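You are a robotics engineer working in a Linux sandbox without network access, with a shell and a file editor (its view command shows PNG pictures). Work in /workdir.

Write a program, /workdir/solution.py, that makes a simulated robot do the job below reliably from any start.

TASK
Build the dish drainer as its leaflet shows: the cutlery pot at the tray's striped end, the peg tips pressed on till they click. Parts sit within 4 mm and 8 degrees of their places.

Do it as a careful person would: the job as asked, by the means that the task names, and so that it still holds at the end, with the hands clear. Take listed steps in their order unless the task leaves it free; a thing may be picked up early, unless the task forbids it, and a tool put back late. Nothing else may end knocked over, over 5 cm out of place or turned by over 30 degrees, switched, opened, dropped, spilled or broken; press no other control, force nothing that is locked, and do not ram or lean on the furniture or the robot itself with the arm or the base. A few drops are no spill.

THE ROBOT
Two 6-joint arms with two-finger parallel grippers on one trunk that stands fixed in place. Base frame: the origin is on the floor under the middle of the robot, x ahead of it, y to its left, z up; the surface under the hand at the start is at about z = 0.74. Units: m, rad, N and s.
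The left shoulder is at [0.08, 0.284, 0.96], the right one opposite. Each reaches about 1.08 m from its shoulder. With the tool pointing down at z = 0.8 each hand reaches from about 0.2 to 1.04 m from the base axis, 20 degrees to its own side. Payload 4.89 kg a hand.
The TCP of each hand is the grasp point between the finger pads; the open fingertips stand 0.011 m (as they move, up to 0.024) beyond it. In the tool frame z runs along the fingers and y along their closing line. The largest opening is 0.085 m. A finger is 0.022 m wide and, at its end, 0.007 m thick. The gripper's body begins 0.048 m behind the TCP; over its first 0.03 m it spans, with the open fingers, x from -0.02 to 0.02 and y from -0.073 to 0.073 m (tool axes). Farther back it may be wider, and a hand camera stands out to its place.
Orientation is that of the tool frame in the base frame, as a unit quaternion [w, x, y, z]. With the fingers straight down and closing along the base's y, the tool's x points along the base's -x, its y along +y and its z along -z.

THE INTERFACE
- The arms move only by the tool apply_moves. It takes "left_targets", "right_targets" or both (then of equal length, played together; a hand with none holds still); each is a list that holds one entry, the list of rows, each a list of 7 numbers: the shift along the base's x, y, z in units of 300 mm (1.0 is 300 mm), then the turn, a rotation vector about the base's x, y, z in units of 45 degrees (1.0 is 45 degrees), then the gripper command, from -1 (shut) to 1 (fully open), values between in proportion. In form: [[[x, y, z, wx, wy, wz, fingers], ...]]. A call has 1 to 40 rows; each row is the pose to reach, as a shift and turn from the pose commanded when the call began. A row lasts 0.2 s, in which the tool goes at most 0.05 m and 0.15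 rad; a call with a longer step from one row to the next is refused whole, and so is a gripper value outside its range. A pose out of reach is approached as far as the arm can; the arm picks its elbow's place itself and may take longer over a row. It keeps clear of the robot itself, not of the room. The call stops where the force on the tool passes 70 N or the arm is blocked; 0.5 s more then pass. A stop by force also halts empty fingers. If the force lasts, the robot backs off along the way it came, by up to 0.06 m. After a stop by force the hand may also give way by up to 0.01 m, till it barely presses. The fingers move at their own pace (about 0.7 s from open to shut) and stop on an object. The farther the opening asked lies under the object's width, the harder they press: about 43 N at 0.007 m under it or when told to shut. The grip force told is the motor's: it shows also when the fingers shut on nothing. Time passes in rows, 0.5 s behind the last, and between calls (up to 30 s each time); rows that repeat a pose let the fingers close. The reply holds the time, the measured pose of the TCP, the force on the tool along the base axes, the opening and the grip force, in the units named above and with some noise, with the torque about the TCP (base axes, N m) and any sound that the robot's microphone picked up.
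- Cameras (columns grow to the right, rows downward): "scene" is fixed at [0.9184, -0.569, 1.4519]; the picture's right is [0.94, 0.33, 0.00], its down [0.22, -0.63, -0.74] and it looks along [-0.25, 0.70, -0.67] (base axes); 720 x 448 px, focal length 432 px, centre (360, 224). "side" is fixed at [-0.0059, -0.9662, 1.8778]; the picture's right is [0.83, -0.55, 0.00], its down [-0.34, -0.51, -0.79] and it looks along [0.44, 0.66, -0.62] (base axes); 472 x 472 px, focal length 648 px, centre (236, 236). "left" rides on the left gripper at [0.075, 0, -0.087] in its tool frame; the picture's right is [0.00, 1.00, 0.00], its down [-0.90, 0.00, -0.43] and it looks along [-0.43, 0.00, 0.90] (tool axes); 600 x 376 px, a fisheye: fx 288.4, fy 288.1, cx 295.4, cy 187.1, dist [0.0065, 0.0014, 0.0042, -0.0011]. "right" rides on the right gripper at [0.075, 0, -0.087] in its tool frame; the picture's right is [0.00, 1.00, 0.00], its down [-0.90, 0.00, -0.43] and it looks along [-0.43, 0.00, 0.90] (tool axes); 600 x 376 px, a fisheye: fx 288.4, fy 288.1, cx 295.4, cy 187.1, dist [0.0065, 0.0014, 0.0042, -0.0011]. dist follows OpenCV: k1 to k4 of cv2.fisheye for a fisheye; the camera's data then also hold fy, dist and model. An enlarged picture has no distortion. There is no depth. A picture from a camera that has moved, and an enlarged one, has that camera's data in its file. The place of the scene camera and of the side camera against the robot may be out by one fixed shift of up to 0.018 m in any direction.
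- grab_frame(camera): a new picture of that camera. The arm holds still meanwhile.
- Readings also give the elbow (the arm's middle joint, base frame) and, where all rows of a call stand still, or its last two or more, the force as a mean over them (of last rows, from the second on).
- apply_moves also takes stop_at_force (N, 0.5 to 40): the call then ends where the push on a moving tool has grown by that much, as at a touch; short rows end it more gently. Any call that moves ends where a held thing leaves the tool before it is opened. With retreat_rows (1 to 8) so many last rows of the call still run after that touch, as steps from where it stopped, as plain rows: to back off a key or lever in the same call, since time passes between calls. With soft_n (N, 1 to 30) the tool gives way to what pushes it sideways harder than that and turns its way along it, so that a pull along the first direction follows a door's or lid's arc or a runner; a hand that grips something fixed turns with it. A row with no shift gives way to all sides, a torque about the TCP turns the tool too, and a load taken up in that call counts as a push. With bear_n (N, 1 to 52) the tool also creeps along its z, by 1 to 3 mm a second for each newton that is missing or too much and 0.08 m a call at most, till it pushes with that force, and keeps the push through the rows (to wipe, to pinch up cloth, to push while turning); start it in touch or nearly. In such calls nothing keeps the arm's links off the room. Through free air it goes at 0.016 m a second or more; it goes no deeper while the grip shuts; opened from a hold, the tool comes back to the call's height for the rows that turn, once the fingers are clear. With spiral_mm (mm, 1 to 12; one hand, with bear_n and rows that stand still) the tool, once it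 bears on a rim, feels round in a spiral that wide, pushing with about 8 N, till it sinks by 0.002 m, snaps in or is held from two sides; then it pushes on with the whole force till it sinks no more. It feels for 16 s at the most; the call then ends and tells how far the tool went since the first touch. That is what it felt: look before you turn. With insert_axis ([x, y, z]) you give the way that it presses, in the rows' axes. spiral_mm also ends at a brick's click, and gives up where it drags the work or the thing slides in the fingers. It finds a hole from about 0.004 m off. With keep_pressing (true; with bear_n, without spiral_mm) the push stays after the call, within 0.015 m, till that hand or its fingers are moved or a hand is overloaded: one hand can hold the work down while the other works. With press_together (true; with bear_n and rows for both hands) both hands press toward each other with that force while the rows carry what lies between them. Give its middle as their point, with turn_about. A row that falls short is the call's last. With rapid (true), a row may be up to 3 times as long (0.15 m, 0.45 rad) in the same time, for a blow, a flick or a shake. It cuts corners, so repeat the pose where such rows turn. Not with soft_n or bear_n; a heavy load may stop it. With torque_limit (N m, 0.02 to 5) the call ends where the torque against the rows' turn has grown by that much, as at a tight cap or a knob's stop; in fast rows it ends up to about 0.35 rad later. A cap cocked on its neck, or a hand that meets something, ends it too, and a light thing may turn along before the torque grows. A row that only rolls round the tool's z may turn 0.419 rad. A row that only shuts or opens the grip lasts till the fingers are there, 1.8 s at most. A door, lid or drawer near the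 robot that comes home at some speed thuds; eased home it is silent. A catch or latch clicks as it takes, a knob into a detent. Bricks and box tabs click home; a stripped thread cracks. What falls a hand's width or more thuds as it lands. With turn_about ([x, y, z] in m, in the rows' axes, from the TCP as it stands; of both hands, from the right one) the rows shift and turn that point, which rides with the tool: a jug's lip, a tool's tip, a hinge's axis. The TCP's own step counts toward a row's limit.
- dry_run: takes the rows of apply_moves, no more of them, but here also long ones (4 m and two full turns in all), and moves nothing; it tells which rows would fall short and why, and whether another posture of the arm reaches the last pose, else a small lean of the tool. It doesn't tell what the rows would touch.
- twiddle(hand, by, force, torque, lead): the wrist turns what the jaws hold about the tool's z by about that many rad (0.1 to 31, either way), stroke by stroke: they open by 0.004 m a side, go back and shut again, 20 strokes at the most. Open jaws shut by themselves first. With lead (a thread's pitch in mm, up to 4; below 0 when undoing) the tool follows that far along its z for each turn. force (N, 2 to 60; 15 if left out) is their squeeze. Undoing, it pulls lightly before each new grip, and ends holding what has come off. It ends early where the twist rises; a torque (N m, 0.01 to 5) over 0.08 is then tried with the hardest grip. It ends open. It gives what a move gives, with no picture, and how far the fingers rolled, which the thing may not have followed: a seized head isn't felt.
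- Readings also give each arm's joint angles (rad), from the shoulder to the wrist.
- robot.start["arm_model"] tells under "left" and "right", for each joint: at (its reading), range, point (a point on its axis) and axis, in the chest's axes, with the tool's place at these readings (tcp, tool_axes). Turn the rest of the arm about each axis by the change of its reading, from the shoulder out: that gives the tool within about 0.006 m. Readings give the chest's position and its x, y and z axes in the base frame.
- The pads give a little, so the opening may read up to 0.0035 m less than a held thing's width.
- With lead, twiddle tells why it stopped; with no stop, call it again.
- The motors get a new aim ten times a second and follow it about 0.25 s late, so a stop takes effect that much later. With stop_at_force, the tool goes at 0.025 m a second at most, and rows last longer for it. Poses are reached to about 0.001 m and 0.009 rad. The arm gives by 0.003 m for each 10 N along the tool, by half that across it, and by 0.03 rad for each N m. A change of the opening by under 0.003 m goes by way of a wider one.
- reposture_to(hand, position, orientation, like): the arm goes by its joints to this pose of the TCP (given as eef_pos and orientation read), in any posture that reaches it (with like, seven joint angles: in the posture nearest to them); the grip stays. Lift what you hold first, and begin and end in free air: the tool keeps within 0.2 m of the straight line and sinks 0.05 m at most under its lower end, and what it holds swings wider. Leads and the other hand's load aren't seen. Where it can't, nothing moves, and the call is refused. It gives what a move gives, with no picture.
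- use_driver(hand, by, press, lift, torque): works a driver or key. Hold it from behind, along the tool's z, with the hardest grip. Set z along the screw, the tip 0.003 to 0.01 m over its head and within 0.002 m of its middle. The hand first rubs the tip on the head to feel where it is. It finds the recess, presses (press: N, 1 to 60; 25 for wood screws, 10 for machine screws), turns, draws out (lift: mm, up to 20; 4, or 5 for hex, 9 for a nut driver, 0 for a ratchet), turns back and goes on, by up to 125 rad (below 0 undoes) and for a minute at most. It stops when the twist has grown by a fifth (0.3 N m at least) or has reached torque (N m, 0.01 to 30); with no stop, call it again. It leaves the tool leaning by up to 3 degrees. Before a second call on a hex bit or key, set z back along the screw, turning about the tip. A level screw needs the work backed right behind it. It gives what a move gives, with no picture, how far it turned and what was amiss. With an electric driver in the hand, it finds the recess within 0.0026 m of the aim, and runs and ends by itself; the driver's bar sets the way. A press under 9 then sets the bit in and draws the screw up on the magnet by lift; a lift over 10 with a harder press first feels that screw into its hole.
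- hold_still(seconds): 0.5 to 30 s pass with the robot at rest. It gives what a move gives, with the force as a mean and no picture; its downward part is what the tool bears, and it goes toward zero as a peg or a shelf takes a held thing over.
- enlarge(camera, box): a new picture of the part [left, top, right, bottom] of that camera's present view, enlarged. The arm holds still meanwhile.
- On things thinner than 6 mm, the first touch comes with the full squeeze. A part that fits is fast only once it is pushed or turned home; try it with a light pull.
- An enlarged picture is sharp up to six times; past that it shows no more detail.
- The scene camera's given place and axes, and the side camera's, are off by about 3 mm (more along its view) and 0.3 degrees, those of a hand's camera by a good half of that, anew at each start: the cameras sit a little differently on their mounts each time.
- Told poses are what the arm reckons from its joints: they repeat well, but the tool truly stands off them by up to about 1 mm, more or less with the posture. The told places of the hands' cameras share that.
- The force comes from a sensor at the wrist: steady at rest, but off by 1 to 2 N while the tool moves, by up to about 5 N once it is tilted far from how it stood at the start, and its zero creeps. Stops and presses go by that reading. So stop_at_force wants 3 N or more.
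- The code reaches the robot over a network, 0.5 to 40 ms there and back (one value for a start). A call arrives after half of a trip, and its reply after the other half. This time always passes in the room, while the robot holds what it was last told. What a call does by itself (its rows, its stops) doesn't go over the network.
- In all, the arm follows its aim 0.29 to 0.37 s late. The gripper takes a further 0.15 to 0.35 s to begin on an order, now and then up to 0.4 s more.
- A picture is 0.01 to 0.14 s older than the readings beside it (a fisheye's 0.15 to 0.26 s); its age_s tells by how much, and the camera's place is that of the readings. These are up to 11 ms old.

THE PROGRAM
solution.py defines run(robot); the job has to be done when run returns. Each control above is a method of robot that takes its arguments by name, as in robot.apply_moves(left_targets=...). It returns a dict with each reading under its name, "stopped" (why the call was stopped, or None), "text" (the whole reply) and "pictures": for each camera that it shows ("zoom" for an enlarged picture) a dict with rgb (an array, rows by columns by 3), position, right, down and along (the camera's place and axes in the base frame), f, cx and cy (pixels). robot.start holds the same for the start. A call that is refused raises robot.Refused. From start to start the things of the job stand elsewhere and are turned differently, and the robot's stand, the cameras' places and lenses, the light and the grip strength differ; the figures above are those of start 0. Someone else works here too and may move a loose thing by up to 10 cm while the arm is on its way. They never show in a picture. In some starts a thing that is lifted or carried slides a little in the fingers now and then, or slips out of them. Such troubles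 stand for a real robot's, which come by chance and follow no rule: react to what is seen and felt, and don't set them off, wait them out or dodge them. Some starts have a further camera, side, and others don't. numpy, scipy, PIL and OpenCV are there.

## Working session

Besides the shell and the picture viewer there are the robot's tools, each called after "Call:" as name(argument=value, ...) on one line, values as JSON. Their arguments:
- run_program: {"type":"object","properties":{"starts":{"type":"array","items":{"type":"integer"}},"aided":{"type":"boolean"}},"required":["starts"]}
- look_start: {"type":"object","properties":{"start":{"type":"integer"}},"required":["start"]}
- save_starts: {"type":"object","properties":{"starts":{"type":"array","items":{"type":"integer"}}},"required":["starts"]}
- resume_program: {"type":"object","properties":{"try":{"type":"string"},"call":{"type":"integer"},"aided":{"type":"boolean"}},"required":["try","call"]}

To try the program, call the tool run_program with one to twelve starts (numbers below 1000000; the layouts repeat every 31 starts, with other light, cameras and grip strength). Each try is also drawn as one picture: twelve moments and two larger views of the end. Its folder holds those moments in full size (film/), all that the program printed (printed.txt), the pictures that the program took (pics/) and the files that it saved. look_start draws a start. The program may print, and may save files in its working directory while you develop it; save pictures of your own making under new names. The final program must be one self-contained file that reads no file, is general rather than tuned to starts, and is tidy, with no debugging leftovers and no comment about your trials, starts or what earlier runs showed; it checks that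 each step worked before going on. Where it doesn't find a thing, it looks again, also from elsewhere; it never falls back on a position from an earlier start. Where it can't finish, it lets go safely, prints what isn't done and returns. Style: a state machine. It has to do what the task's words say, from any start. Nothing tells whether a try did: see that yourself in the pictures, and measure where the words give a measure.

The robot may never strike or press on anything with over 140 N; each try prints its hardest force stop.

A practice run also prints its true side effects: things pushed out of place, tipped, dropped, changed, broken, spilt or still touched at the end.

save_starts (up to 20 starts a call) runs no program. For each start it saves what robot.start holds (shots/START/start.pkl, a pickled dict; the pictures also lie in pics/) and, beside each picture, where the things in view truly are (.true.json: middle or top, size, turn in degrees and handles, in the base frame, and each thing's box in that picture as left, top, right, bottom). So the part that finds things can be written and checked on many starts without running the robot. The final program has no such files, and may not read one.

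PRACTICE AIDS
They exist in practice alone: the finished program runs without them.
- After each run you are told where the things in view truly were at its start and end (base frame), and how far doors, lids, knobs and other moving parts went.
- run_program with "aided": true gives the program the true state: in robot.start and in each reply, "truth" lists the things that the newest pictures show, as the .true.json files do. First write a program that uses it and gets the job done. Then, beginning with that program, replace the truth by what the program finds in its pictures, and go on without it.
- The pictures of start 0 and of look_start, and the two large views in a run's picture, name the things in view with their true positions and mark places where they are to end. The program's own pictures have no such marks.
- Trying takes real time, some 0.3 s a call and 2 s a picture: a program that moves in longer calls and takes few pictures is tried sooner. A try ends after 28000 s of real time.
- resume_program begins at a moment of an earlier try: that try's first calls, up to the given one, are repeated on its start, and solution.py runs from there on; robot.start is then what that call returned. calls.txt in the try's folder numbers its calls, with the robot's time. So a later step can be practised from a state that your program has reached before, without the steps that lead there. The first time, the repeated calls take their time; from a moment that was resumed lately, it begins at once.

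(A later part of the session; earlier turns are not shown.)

```bash
cd /workdir && ls runs/008_start0 | grep -v "^v" | head -20; sed -n 1,140p runs/008_start0/log.txt | cut -c1-190
```

```text
calls.txt
film
film.png
log.txt
pics
printed.txt
solution.py
tracks.pkl
GET_READY 
     c3 t5 l n22  [ 420.1  279.9 1359.9] F [ 0.4  0.5 -0.1] w85.2 g0
     c4 t6 l n1  [ 420.1  280.  1359.8] F [ 0.2  0.6 -0.5] w85.2 g0
     c5 t8 l n4  [ 420.1  279.9 1359.9] F [ 0.4  0.5 -0.5] w40.0 g0
     c7 t11 l n4  [ 420.1  279.9 1359.9] F [ 0.6  0.4 -0.2] w60.0 g0
     c9 t13 l n4  [ 420.1  279.9 1359.9] F [ 0.6  0.3 -0.5] w84.8 g0
     c11 t17 r n16  [ 419.9 -279.7 1359.9] F [ 0.1  0.4 -0.3] w85.2 g0
     c12 t19 r n4  [ 419.9 -279.7 1359.9] F [ 0.3  0.4 -0.2] w40.0 g0
     c14 t22 r n4  [ 419.9 -279.7 1359.9] F [ 0.4  0.5 -0.2] w60.0 g0
     c16 t24 r n4  [ 419.9 -279.7 1359.9] F [0.2 0.5 0. ] w85.2 g0
SURVEY 
     c18 t28 r n16  [ 350.3 -260.2 1079.9] F [ 0.3 -0.3  0.6] w85.2 g0
     c20 t32 r n14  [ 579.9 -260.1 1080.2] F [0.4 0.  0.1] w85.2 g0
     c22 t36 r n14  [ 799.5 -259.9 1079.9] F [ 0.2 -0.3  0. ] w85.2 g0
     c24 t40 r n21  [ 420.2 -280.4 1359.6] F [0.3 0.2 0. ] w85.2 g0
     c25 t44 l n16  [ 349.5  259.8 1080.2] F [0.1 0.4 0. ] w84.8 g0
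     c27 t48 l n14  [ 580.4  260.1 1079.9] F [ 0.2  0.2 -0.5] w84.8 g0
     c29 t52 l n14  [ 800.1  260.  1079.9] F [-0.4 -0.2 -0.3] w84.8 g0
   find v12 tray True [792.3 152.  741.2] r[160.2  -0.   -0. ] 2.4s
   find v12 peg block True [801.5 -82.4 741.3] r[ 0.1 -0.  -0. ] 5.4s
   find v12 pot True [ 831.4 -238.5  741. ] r[-87.6   0.   -0. ] 1.2s
   find v12 rail True [782.6 436.5 741.6] r[ 1.4  0.  -0. ] 1.8s
   find v12 rail True [763.8 351.7 741.8] r[10.  0.  0.] 1.5s
   find v12 bearer True [778.9 623.  740.7] r[-16.3  -0.   -0. ] 0.9s
   find v12 bearer True [704.1 518.5 740.8] r[-179.7   -0.     0. ] 0.8s
   find v12 tip True [ 716.8 -193.5  740.3] r[-0. -0.  0.] 0.4s
   find v12 tip True [ 657.2 -155.4  740.4] r[-0. -0.  0.] 0.3s
   room 0.7409891318115107 0.694 0.376
CHOOSE 
   plan tray left cost 0.1 grip [  0.  -93.5  15. ] tilt 0 relay False 0.1s goal [572.3 132.  741.2] r[160.2  -0.   -0. ]
APPROACH tray
     c31 t68 l n15  [823.7 240.2 821.4] F [ 0.   0.4 -0.1] w15.6 g0
   track#0 v14 tray(1) share 0.99 n304 d[ 0.3  0.5 -0.1] t[0.  0.  0.1] -> [792.6 152.5 741.1] r[160.3  -0.   -0. ]
DRAW_TRAY tray
     c34 t70 l n4  [824.4 240.3 801. ] F [0.4 0.  0.1] w15.6 g0
     c35 t72 l n8 stop_a=8 [824.  241.1 772.3] F [-0.1  0.   0.3] w15.6 g0
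     c36 t74 l n4  [823.9 240.9 772.2] F [-0.1 -0.3  0.9] w4.0 g40
     c37 t84 l n12 stop_a=15 [604.  220.2 772.2] F [1.7 0.8 1.4] w4.0 g40
     c38 t86 l n4  [603.9 220.2 772.2] F [ 0.1  0.2 -0.1] w16.0 g0
     c39 t88 l n6  [603.8 220.3 822.3] F [0.4 0.3 0.2] w16.0 g0
   track#1 v16 tray(1) share 0.99 n309 d[0.5 0.2 0.1] t[-0.   0.   0.2] -> [573.2 131.9 741.1] r[160.5  -0.   -0. ]
CHOOSE 
   plan bearer left cost 0.3 grip [ 0.  0. 19.] tilt 0 relay False 0.0s goal [672.2  96.9 745.1] r[-109.5    0.     0. ]
APPROACH bearer
     c42 t92 l n16  [704.1 518.4 824.7] F [0.6 0.  0.3] w34.8 g0
   track#2 v18 bearer(1) share 0.92 n366 d[-0.  -0.5  0.6] t[-0. -0. -0.] -> [704.1 518.  741.4] r[-179.7    0.     0. ]
GRASP bearer
     c45 t94 l n4  [704.3 518.2 805.8] F [ 0.1 -0.2  0.2] w34.8 g0
     c46 t96 l n8 stop_a=8 [704.4 518.2 775.7] F [ 0.4 -0.1  0.1] w34.8 g0
     c47 t98 l n4  [704.4 518.2 775.9] F [ 0.3  0.  -0.3] w22.0 g42
     c48 t100 l n7  [704.  518.1 805.7] F [ 0.2  0.4 -0.9] w22.0 g43
CARRY bearer
     c49 t106 l n22  [631.6 137.1 869.5] F [ 0.2  0.3 -0.6] w22.0 g43
     c50 t107 l n3  [632.8 137.4 869.2] F [ 0.6 -0.1 -0.6] w22.0 g43
   track#3 v19 bearer(1) share 0.93 n125 d[-0.1  0.1 -2.7] t[ 0.1 -0.1  0. ] -> [632.6 137.3 832. ] r[-109.4    0.2   -0.3]
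   track#4 v21 tray(1) share 0.98 n264 d[-0.  -0.3  0.1] t[-0.   0.   0.2] -> [573.2 131.7 741.2] r[160.7  -0.   -0. ]
INSERT bearer
     c54 t110 l n9  [672.   96.6 798.1] F [ 0.3  0.2 -0.9] w22.0 g43
     c55 t112 l n8 stop_a=5 [672.4  97.8 785.9] F [ 0.8  0.  -0.2] w22.0 g43
     c56 t113 l n3 stop_a=10 [672.9  97.1 783.2] F [-0.4  1.8  3. ] w22.0 g43
   OFF [-0.1  0.5  0.8] r[-0.1 -0.  -0.1]
RELEASE bearer
     c57 t115 l n4  [672.3  96.8 781.1] F [ 0.4 -0.3 -0.3] w35.2 g0
     c58 t117 l n6  [672.3  96.9 831. ] F [-0.2  0.1  0. ] w35.2 g0
   track#5 v23 tray(2) share 0.91 n622 d[-0.1 -0.1  0.1] t[ 0.   0.  -0.1] -> [573.1 131.6 741.3] r[160.6  -0.   -0. ]
   track#6 v23 bearer(1) share 0.89 n366 d[-0.  -0.  -0.1] t[-0.   0.   0.1] -> [672.7  96.6 746. ] r[-109.4   -0.    -0.1]
   OFF [-0.1  0.5  0.7] r[-0.  -0.  -0.1]
CHOOSE 
   plan bearer left cost 6.4 grip [ 0.  0. 24.] tilt 30 relay False 0.0s goal [474.1 166.4 745.3] r[-109.4    0.     0. ]
APPROACH bearer
     c61 t123 l n22  [771.1 596.  813.5] F [ 0.5 -0.3 -0.5] w85.2 g0
   track#7 v25 bearer(1) share 0.91 n472 d[-0.4 -2.   0.7] t[-0.  -0.   0.2] -> [778.5 621.  741.4] r[-16.  -0.  -0.]
GRASP bearer
     c64 t125 l n4  [773.2 603.5 797.3] F [ 0.4  0.2 -0.2] w85.2 g0
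     c65 t127 l n8 stop_a=8 [778.4 617.7 773.1] F [ 0.8 -1.2  4.9] w85.6 g0
     c66 t129 l n4  [778.9 617.2 777.4] F [-0.7 -2.6 12.6] w73.2 g42
     c67 t131 l n7  [777.6 617.9 801.2] F [ 0.4 -0.1 -1. ] w73.2 g42
CARRY bearer
     c68 t136 l n22  [470.4 166.2 810.5] F [-0.5 -0.9 -1.1] w73.2 g42
     c69 t138 l n2  [470.8 166.  811.3] F [-0.7 -0.6 -1. ] w73.2 g42
   track#8 v26 bearer(1) share 0.79 n183 d[ 4.3 -1.7 -0.6] t[-0.   0.3 -0.2] -> [478.8 164.6 774.7] r[-109.4   -0.    -0.3]
   track#9 v28 tray(2) share 0.96 n598 d[ 0.8  0.1 -0.7] t[ 0.   0.  -0.1] -> [573.9 131.7 740.5] r[160.5  -0.   -0. ]
INSERT bearer
     c73 t140 l n5  [465.9 167.6 796.8] F [-0.5 -0.9 -0.7] w73.2 g41
     c74 t142 l n8 stop_a=5 [466.7 168.8 784.7] F [-1.2 -1.  -1.2] w73.2 g42
     c75 t143 l n3 stop_a=10 [467.  168.1 781.1] F [-3.1  0.3  5.7] w73.2 g42
   OFF [-0.   0.4 -0. ] r[ 0.1 -0.1  0.2]
RELEASE bearer
     c76 t146 l n4  [466.9 168.1 781.1] F [-0.9 -0.6 -0.5] w85.2 g0
     c77 t148 l n6  [443.  176.6 822.7] F [-0.8 -1.1 -0.7] w85.2 g0
   track#10 v30 tray(3) share 0.79 n1065 d[ 0.1 -0.3  0.1] t[ 0.  -0.   0.3] -> [574.  131.4 740.6] r[160.8  -0.   -0. ]
   track#11 v30 bearer(1) share 0.86 n434 d[-1.1 -0.4  0.5] t[ 0.  -0.  -0.4] -> [474.1 165.4 745.1] r[-109.4   -0.1    0.2]
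   OFF [ 0.7 -0.5  0.5] r[-0.3 -0.1  0.2]
CHOOSE 
   plan rail left cost 0.1 grip [ 0.  0. 15.] tilt 0 relay True 0.3s goal [456. 460. 741.] r[0. 0. 0.]
APPROACH rail
     c80 t153 l n18  [763.1 351.3 822.1] F [ 0.4  0.3 -0.1] w39.2 g0
   track#12 v32 rail(1) share 1.00 n315 d[-0.1  0.  -0. ] t[ 0.  -0.  -0.1] -> [763.8 351.7 741.8] r[9.9 0.  0. ]
GRASP rail
     c83 t155 l n4  [764.3 351.3 801.7] F [ 0.4  0.3 -0.1] w39.2 g0
     c84 t157 l n8 stop_a=8 [764.  352.1 771.7] F [ 0.2 -0.1 -0.4] w39.2 g0
     c85 t159 l n4  [764.  352.  771.7] F [ 0.   0.6 -0.4] w26.0 g43
     c86 t161 l n7  [763.8 352.2 801.9] F [ 0.6  0.1 -1.7] w26.0 g43
SET_ASIDE rail
     c87 t165 l n18  [456.8 460.2 800.9] F [ 0.1  0.1 -1.7] w26.0 g43
     c88 t170 l n18 stop_a=4 [456.6 460.4 771.6] F [-0.2 -0.1  0.7] w26.0 g43 stopped in row 18 (left hand): the force on the tool changed by as much as was asked; the commanded pose now lie
     c89 t172 l n4  [456.6 460.4 771.6] F [ 0.1 -0.2 -0.2] w39.6 g0
     c90 t174 l n6  [456.1 459.3 821.3] F [ 0.1 -0.5 -0.8] w39.6 g0
   track#13 v34 rail(1) share 1.00 n315 d[ 0.4  0.1 -0.1] t[-0. -0.  0.] -> [456.7 460.5 741.6] r[0.2 0.  0.3]
CHOOSE 
   plan rail left cost 0.4 grip [ 0.  0. 15.] tilt 0 relay False 0.0s goal [590.4 178.3 757.2] r[161.   0.   0.]
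APPROACH rail
     c93 t179 l n22  [456.3 459.8 821.4] F [-0.2  0.1 -0.4] w39.6 g0
     c94 t182 l n14  [456.9 459.9 821.3] F [ 0.3 -0.2 -0.1] w39.6 g0
   track#14 v36 rail(1) share 1.00 n343 d[ 0.4 -0.1 -0.2] t[-0.  -0.  -0.1] -> [457.1 460.4 741.4] r[0.1 0.  0.3]
GRASP rail
     c97 t184 l n4  [457.2 459.9 802.1] F [ 0.1 -0.1 -0.4] w39.2 g0
     c98 t186 l n8 stop_a=8 [456.9 460.5 771.1] F [ 0.3  0.4 -0.2] w39.2 g0
     c99 t188 l n4  [456.9 460.4 771. ] F [ 0.3  0.6 -0.4] w26.0 g43
     c100 t190 l n7  [456.9 460.6 801.2] F [ 0.3  0.  -2.1] w26.0 g43
CARRY rail
     c101 t196 l n22  [505.3 307.1 854.9] F [ 0.1  0.5 -1.9] w26.0 g43
     c102 t200 l n20  [570.7  98.8 927.3] F [ 0.3  0.1 -1.9] w26.0 g43
   track#15 v37 rail(1) share 1.00 n86 d[-0.1 -0.2  0.2] t[0.1 0.  0. ] -> [570.6  98.9 897.8] r[161.2   0.2  -0.1]
   track#16 v39 tray(3) share 0.86 n632 d[-0.4  0.2 -0.2] t[ 0.   0.  -0.1] -> [573.6 131.6 740.5] r[160.7  -0.   -0. ]
   track#17 v39 bearer(1) share 0.80 n168 d[-0.2 -0.1 -0. ] t[-0.  0. -0.] -> [673.1  96.8 745.1] r[-109.3   -0.    -0.1]
   track#18 v39 bearer(1) share 0.88 n235 d[ 0.2 -0.2 -0.1] t[-0.  0.  0.] -> [473.9 165.5 744.9] r[-109.5   -0.1    0.2]
INSERT rail
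     c106 t204 l n11  [589.6 177.4 807.6] F [ 0.1  0.3 -1.3] w26.0 g43
     c107 t206 l n8 stop_a=5 [590.2 178.4 796.9] F [-0.2  0.2 -1.4] w26.0 g43
     c108 t208 l n6 stop_a=10 [590.8 178.3 787. ] F [-1.5  0.8  4.6] w26.0 g42
   OFF [-0.5 -0.2  0.6] r[0.2 0.1 0. ]
RELEASE rail
     c109 t210 l n4  [590.8 178.2 787.1] F [-0.2  0.3 -0.5] w39.2 g0
     c110 t212 l n6  [590.4 178.2 834.3] F [ 0.1  0.2 -0.8] w39.2 g0
   track#19 v41 tray(4) share 0.94 n870 d[ 0.2 -0.2  0.1] t[ 0.  -0.   0.1] -> [573.8 131.4 740.5] r[160.8  -0.   -0. ]
   track#20 v41 rail(1) share 1.00 n319 d[-0.2  0.   0. ] t[-0. -0.  0.] -> [590.6 178.2 757.6] r[161.3   0.1   0. ]
   OFF [-0.3 -0.1  0.6] r[0.3 0.1 0. ]
CHOOSE 
   plan rail left cost 0.1 grip [ 0.  0. 15.] tilt 0 relay True 0.3s goal [776. 440. 741.] r[30.  0.  0.]
```

View /workdir/runs/008_start0/film.png

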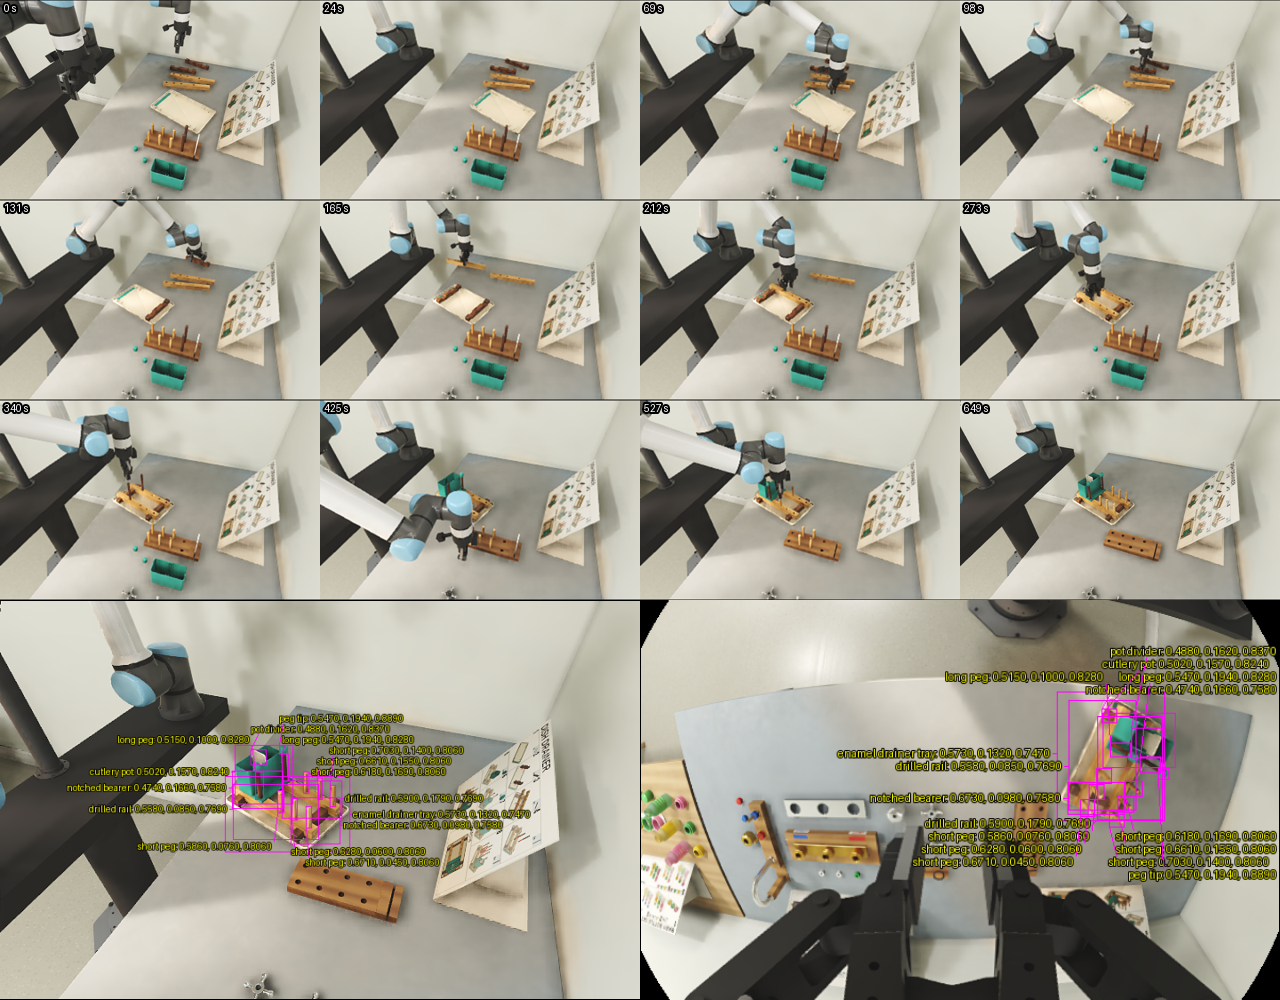

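```bash
cd /workdir && sed -n 185,345p runs/008_start0/log.txt | sed -E 's/ +/ /g;s/\[ /[/g' | cut -c1-150
```

```text
 plan long peg right cost 0.0 grip [0. 0. 113.] tilt 0 relay False 0.5s goal [548.1 192.8 767.4] r[0. 0. 0.]
APPROACH long peg
 c146 t279 l n22 [420.1 279.7 1360.1] F [-0.2 0.7 -0.4] w39.6 g0
 c147 t280 l n2 [420.2 279.7 1360. ] F [-0.2 0.5 -0.3] w39.6 g0
 c148 t286 r n22 [851.1 -58.1 923.2] F [0.7 0.3 0.4] w25.2 g0
 c149 t287 r n4 [852.1 -58.1 924.7] F [0.6 0.5 0.1] w25.2 g0
 track#30 v54 peg block(10) share 0.96 n727 d[0.8 0.2 -0. ] t[0. -0. -0.1] -> [802.4 -82.2 741.2] r[-0.1 -0. 0. ]
 track#31 v54 long peg(1) share 0.94 n248 d[-0. 0. 0.] t[0. 0. 0.] -> [852.4 -58.2 745.2] r[-0.1 0. 0. ]
GRASP long peg
 c152 t289 r n4 [851.9 -58.9 903.7] F [-0.1 0.4 0.2] w25.2 g0
 c153 t291 r n8 stop_a=8 [852.5 -58.1 873.9] F [0.4 0.4 0.2] w25.2 g0
 c154 t293 r n4 [852.5 -58.1 873.9] F [0.2 0.5 -0.2] w12.0 g43
 c155 t295 r n7 [852.5 -58.1 903.7] F [0.8 0.4 0.3] w12.0 g43
CARRY long peg
 c156 t300 r n22 [548.4 193.3 947.1] F [1. -0.1 0.2] w12.0 g42
 track#32 v55 long peg(1) share 0.97 n121 d[0.1 -0.1 0. ] t[-0.1 -0.1 -0. ] -> [548.6 193. 818.5] r[0.1 -0.1 -0.1]
 track#33 v57 tray(5) share 0.90 n948 d[-0.1 0.4 -0.3] t[0. 0. 0.1] -> [573.8 132. 740. ] r[160.8 -0. -0. ]
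 track#34 v57 rail(1) share 0.97 n322 d[0. -0.1 -0. ] t[0. 0. -0.] -> [590.6 178.6 757.1] r[161.2 0.1 0. ]
INSERT long peg
 c160 t303 r n5 [548.1 193.4 916.5] F [0.7 0.1 0.4] w12.0 g43
 c161 t305 r n8 stop_a=5 [548.3 193.5 906.1] F [0.9 0.2 0.2] w12.0 g43
 c162 t307 r n6 stop_a=10 [547.7 193.3 895.7] F [0.1 -0.4 3.9] w12.0 g43
 OFF [-1. 0.6 0.1] r[0.2 0.3 0.3]
RELEASE long peg
 c163 t309 r n4 [547.5 193.4 893.6] F [0.3 0.4 0. ] w25.6 g0
 c164 t311 r n6 [547.6 193.4 943.4] F [0.3 0.2 -0.5] w25.6 g0
 track#35 v59 tray(6) share 0.85 n1160 d[-0.5 0.1 -0. ] t[-0. -0. 0.] -> [573.3 132.1 740. ] r[160.8 -0. -0. ]
 track#36 v59 long peg(1) share 0.86 n252 d[0.1 0.1 0. ] t[-0.3 -0.1 0. ] -> [546.7 193.6 767.1] r[0.2 0.2 0. ]
 OFF [-0.7 0.4 0.1] r[0.2 0.2 0. ]
CHOOSE 
 plan long peg right cost 0.0 grip [0. 0. 113.] tilt 0 relay False 0.6s goal [514.7 99.1 767. ] r[0. 0. 0.]
APPROACH long peg
 c167 t316 r n19 [851.6 -106.7 924. ] F [0.3 0.5 0.3] w25.6 g0
 track#37 v61 peg block(9) share 0.91 n710 d[-0.5 0.2 0. ] t[0. 0. 0.1] -> [801.9 -82. 741.3] r[0. 0. 0.]
 track#38 v61 long peg(1) share 0.88 n248 d[0. 0. -0.] t[0.1 0.1 0. ] -> [851.9 -105.9 745.3] r[0. 0.1 0.1]
GRASP long peg
 c170 t318 r n4 [852.4 -106.4 903.6] F [0.7 0.2 0.5] w25.6 g0
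 c171 t320 r n8 stop_a=8 [852. -105.4 873.6] F [0.4 0.2 0.2] w25.6 g0
 c172 t322 r n4 [852. -105.4 873.7] F [0.2 0. 0.4] w12.0 g43
 c173 t324 r n7 [851.6 -105.3 903.8] F [0.6 0.1 -0.4] w12.0 g43
CARRY long peg
 c174 t330 r n22 [514.3 99.5 946.8] F [0.1 0.1 0.1] w12.0 g43
 track#39 v62 long peg(1) share 0.95 n121 d[0.1 0.6 -0.5] t[-0.2 -0. -0. ] -> [515.1 99.1 817.9] r[-0.4 -0.2 -0.3]
 track#40 v64 tray(6) share 0.93 n708 d[0.4 0.1 0.3] t[0. 0. -0.] -> [573.7 132.1 740.3] r[160.8 -0. -0. ]
 track#41 v64 rail(1) share 0.98 n317 d[0.1 -0. -0.1] t[0. -0. -0.1] -> [557.7 84.3 757.3] r[160.7 0.1 0.2]
INSERT long peg
 c178 t332 r n5 [515.2 98.7 917. ] F [0.3 0.1 0.1] w12.0 g43
 c179 t334 r n8 stop_a=5 [515. 99.3 905.9] F [0.1 0. 0.4] w12.0 g42
 c180 t336 r n6 stop_a=10 [514.8 99.1 895.5] F [0.7 0.4 2.6] w12.0 g43
 OFF [0. 0.4 -0.6] r[0.1 0. 0.1]
RELEASE long peg
 c181 t338 r n4 [514.7 99. 894.6] F [0.7 0.5 0.1] w25.6 g0
 c182 t340 r n6 [514.3 98.4 944.9] F [0.3 0.5 -0.4] w25.6 g0
 track#42 v66 tray(7) share 0.89 n969 d[-0.2 0. 0.3] t[-0. 0. 0.] -> [573.4 132.2 740.5] r[160.8 -0. -0. ]
 track#43 v66 long peg(1) share 0.88 n252 d[0.1 0.1 -0. ] t[-0.1 0. 0. ] -> [515. 99.6 766.9] r[0.1 0. 0.1]
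 OFF [0. 0.4 -0.6] r[0.1 0. 0.1]
CHOOSE 
 plan pot right cost 0.4 grip [0. 0. 71.] tilt 0 relay False 0.0s goal [486.7 161.8 783.2] r[161.1 0. 0. ]
APPROACH pot
 c185 t346 r n21 [831.2 -238.4 872.2] F [0.1 0.1 -0.1] w71.2 g0
 track#44 v68 pot(1) share 0.90 n592 d[0.1 0. -0.3] t[0. -0. 0.] -> [831.5 -238.5 740.7] r[-87.6 0. 0. ]
GRASP pot
 c188 t347 r n4 [831.5 -238.4 852.4] F [0.5 0.6 0.6] w71.2 g0
 c189 t350 r n8 stop_a=8 [831.5 -238. 821.8] F [0.5 0.3 0. ] w71.2 g0
 c190 t352 r n4 [831.5 -238. 822.1] F [0.6 0.4 0.3] w58.0 g42
 c191 t354 r n7 [831.6 -238.7 851.9] F [0.4 0.3 -1.4] w58.0 g42
CARRY pot
 c192 t359 r n22 [601.3 1.7 1002.3] F [0.5 0.3 -1. ] w58.0 g42
 c193 t363 r n15 [446.8 161.3 993.4] F [0.6 0.1 -1.2] w58.0 g42
 track#45 v69 pot(1) share 0.97 n234 d[0.4 -0.1 -0.1] t[-0.2 -0.1 -0. ] -> [446.5 161.3 911.9] r[160.8 -0.1 0.1]
 track#46 v71 tray(7) share 0.95 n1576 d[-0. -0.3 0.3] t[-0. -0. 0.1] -> [573.4 131.9 740.9] r[160.9 -0. -0. ]
 track#47 v71 long peg(1) share 0.92 n236 d[-0.2 0.2 -0. ] t[-0.1 -0.2 0. ] -> [546.8 193.4 767.9] r[0.2 0. -0.1]
 track#48 v71 long peg(1) share 0.94 n134 d[-0.1 -0.1 -0. ] t[0.1 -0. -0. ] -> [515. 99.3 767.2] r[0.2 0. 0.2]
INSERT pot
 c197 t365 r n6 [486.8 161.6 979.1] F [0.3 0.2 -0.5] w58.0 g42
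 c198 t368 r n8 stop_a=5 [486.3 161. 968. ] F [0.8 0.7 -0.8] w58.0 g42
 c199 t373 r n22 stop_a=10 [486.8 161. 872.1] F [0.6 0.7 -0.8] w58.0 g42
 c200 t374 r n2 stop_a=10 [486.6 160.9 864.1] F [0.5 0. 0.3] w58.0 g42
 OFF [-0.5 0.3 -0.9] r[0.1 0.2 0.1]
RELEASE pot
 c201 t376 r n4 [486.8 160.8 863.2] F [0.3 0.3 -0.2] w71.2 g0
 c202 t377 r n6 [486.7 160.6 913.2] F [0.7 0.5 -0.1] w71.2 g0
 track#49 v73 tray(8) share 0.93 n1712 d[0.3 -0.3 -0.2] t[0. -0. -0.1] -> [573.7 131.7 740.6] r[160.8 -0. -0. ]
 track#50 v73 pot(1) share 0.99 n492 d[0.1 0. -0. ] t[0. 0. 0.1] -> [487.1 160.7 782.4] r[161.6 0.2 0.1]
 OFF [-0.5 0.3 -1. ] r[0.2 0.2 0.1]
CHOOSE 
 plan tip right cost 0.1 grip [0. 0. 10.] tilt 0 relay False 0.0s goal [547.3 193.4 881.7] r[0. 0. 0.]
APPROACH tip
 c205 t383 r n22 [622.4 -91.9 921.8] F [0.9 0.7 -0.1] w33.2 g0
 c206 t386 r n13 [658.2 -155.3 816.2] F [0.8 0.2 0.2] w33.2 g0
 track#51 v75 tip(1) share 0.95 n184 d[-0.3 0.5 0.1] t[-0. -0. -0.] -> [657. -154.9 740.4] r[-0. -0. 0.]
GRASP tip
 c209 t388 r n4 [656.8 -154.9 796.5] F [0.6 0.5 -0.1] w33.2 g0
 c210 t390 r n8 stop_a=8 [657.2 -155.1 765.9] F [0.3 0.5 0.2] w33.2 g0
 c211 t392 r n4 [657.1 -155.1 765.9] F [0.3 0.8 0.1] w20.0 g42
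 c212 t394 r n7 [656.7 -155. 796.3] F [0.5 0.6 -0.3] w20.0 g43
CARRY tip
 c213 t399 r n19 [546.8 193. 953. ] F [0.9 0.1 0. ] w20.0 g42
 track#52 v76 tip(1) share 0.98 n62 d[0.2 -0.1 0.3] t[0.1 -0.1 -0. ] -> [546.8 193.2 927.8] r[-0.1 -0.2 0.5]
 track#53 v78 tray(8) share 0.89 n1245 d[-0.4 0.4 -0.7] t[0. 0. -0.] -> [573.4 132. 739.9] r[160.8 -0. -0. ]
 track#54 v78 long peg(1) share 0.89 n234 d[0. -0. -0.] t[0.1 0.1 -0. ] -> [546.8 193.6 767. ] r[0.1 0.1 -0. ]
INSERT tip
 c217 t401 r n5 [548. 194.7 922. ] F [-0.1 0.1 -0.1] w20.0 g42
 c218 t404 r n8 stop_a=5 [546.6 193.2 911.1] F [0.5 0.1 0.6] w20.0 g43
 c219 t405 r n4 stop_a=10 [547.1 193.2 905.5] F [0.6 -0.7 2.2] w20.0 g42 heard: snap
 c220 t407 r n4 bear_n=12 [547.6 193.8 904.6] F [-0.1 -0.8 12.1] w20.0 g43
 OFF [0.7 0.3 -1.5] r[-0.1 -0.3 0.4]
RELEASE tip
 c221 t409 r n4 [547.5 193.7 903.7] F [0. 0.2 0.4] w32.8 g0
 c222 t411 r n6 [547.2 193.8 948.5] F [0.7 0.2 0. ] w32.8 g0
 track#55 v80 tray(9) share 0.86 n1231 d[0. 0.3 -0.5] t[0. 0. 0.1] -> [573.4 132.3 739.4] r[160.9 -0. -0. ]
 track#56 v80 tip(1) share 0.89 n182 d[-0.2 -0. 0.1] t[-0. 0. 0.] -> [547.4 194.1 879. ] r[-0.1 -0.3 0.4]
 OFF [0.5 0.2 -1.5] r[-0.1 -0.3 0.4]
CHOOSE 
 plan tip right cost 0.1 grip [0. 0. 10.] tilt 0 relay False 0.0s goal [514.9 99.3 879.7] r[0. 0. 0.]
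APPROACH tip
 c225 t416 r n22 [716.8 -193.9 816.6] F [0.1 0. 0.1] w32.8 g0
 c226 t417 r n2 [716.8 -193.9 816.8] F [0.3 0. 0. ] w32.8 g0
 track#57 v82 tip(1) share 0.90 n184 d[-0.2 0.5 0.1] t[-0. -0. -0.] -> [716.6 -193.1 740.4] r[-0. -0. 0.]
GRASP tip
 c229 t419 r n4 [716.4 -192.2 795.8] F [0.4 -0.2 0. ] w32.8 g0
 c230 t421 r n8 stop_a=8 [716.7 -193. 766.2] F [0.7 0. -0.1] w32.8 g0
 c231 t423 r n4 [716.8 -193. 766.2] F [0.6 -0.2 0.1] w20.0 g43
 c232 t425 r n7 [716.6 -193.1 796.2] F [0. 0.4 -0.4] w20.0 g43
CARRY tip
 c233 t430 r n20 [515. 98.8 952.1] F [0.3 -0.5 -0.1] w20.0 g42
 track#58 v83 tip(1) share 0.95 n62 d[0.2 0.1 0.2] t[0.1 -0.1 0. ] -> [515. 98.8 926.6] r[-0.1 -0.1 0.4]
 track#59 v85 tray(9) share 0.94 n1016 d[0.2 0.2 0.7] t[-0. 0. -0.1] -> [573.5 132.5 740.1] r[160.8 -0. -0. ]
 track#60 v85 long peg(1) share 0.93 n232 d[0.1 0.1 0. ] t[-0.2 0. 0. ] -> [515.1 99.9 766.4] r[0.1 0.1 0. ]
INSERT tip
 c237 t432 r n5 [515.5 99.9 921.4] F [0.5 -0.2 -0.1] w20.0 g43
 c238 t434 r n7 stop_a=5 [515.7 99.9 910.8] F [0.7 0. 0.5] w20.0 g42
 c239 t436 r n4 stop_a=10 [515. 100.8 905.3] F [0.2 -0.8 1.5] w20.0 g43 heard: snap
 c240 t437 r n4 bear_n=12 [515.3 100.5 904.7] F [0.2 -0.2 10.9] w20.0 g43
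 OFF [0.2 0.5 -1.2] r[-0. -0.4 -0. ]
RELEASE tip
 c241 t440 r n4 [515.2 100.4 905.1] F [1. 0.3 -0.2] w33.2 g0
 c242 t442 r n6 [514.4 101. 949.6] F [0.3 0.1 -0.3] w33.2 g0
 track#61 v87 tray(10) share 0.88 n1059 d[0.1 -0.5 0.1] t[0. -0. 0.2] -> [573.6 132. 740.1] r[161. -0. -0.]
 track#62 v87 tip(1) share 0.92 n184 d[-0.1 -0.2 0.1] t[-0. 0. 0.] -> [515.5 99.5 879.3] r[0.1 -0.4 -0. ]
 OFF [0.1 0.3 -1.1] r[0.1 -0.4 -0. ]
CHOOSE 
 plan divider right cost 1.9 grip [0. 0. 92.] tilt 10 relay False 0.0s goal [486.6 161. 787.8] r[161.7 0. 0. ]
APPROACH divider
 c245 t448 r n20 [907.4 -93.9 901.4] F [0.7 0.5 -0.2] w17.2 g0
 track#63 v89 peg block(8) share 0.99 n821 d[0.3 -0.8 0. ] t[-0. 0. 0.1] -> [802.2 -82.8 741.3] r[0.1 0. 0. ]
 track#64 v89 divider(1) share 1.00 n168 d[-0. -0.1 0. ] t[0.2 0.1 -0. ] -> [907.1 -82.6 745.3] r[90.1 -0.2 0.1]
GRASP divider
 c248 t449 r n4 [907.4 -90.8 882.2] F [1.1 0.5 -0.1] w17.2 g0
 c249 t451 r n8 stop_a=8 [906.4 -85.6 852.6] F [1. 0.3 0.2] w17.2 g0
 c250 t453 r n4 [906.4 -85.6 852.8] F [1.2 0.7 0.7] w4.0 g39
 c251 t455 r n7 [906.9 -86. 882.4] F [1. 0.7 -0.6] w4.0 g39
CARRY divider
 c252 t461 r n22 [631.8 63.9 1032.6] F [0.8 -0.1 -0.8] w4.0 g38
 c253 t464 r n14 [483.4 142.6 994.3] F [0.6 0.7 -0.1] w4.0 g39
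 track#65 v90 divider(1) share 0.99 n68 d[0.6 0.2 -0.4] t[0.3 0.9 -0.2] -> [485. 141.1 886.5] r[161.5 -1.2 0.2]
 track#66 v92 tray(10) share 0.93 n1620 d[0.1 -0. -0. ] t[0. 0. -0.1] -> [573.6 132. 740.1] r[160.9 -0. -0. ]
 track#67 v92 pot(1) share 0.92 n400 d[0.1 -0.1 0.1] t[0. -0. -0.] -> [487.1 160.9 781.9] r[161.6 0.2 0.1]
INSERT divider
 c257 t467 r n6 [483.4 162.3 979.4] F [0.4 0.2 -0.4] w4.0 g40
 c258 t469 r n8 stop_a=5 [483.1 163.3 968.8] F [0.3 0.3 -0.5] w4.0 g38
```

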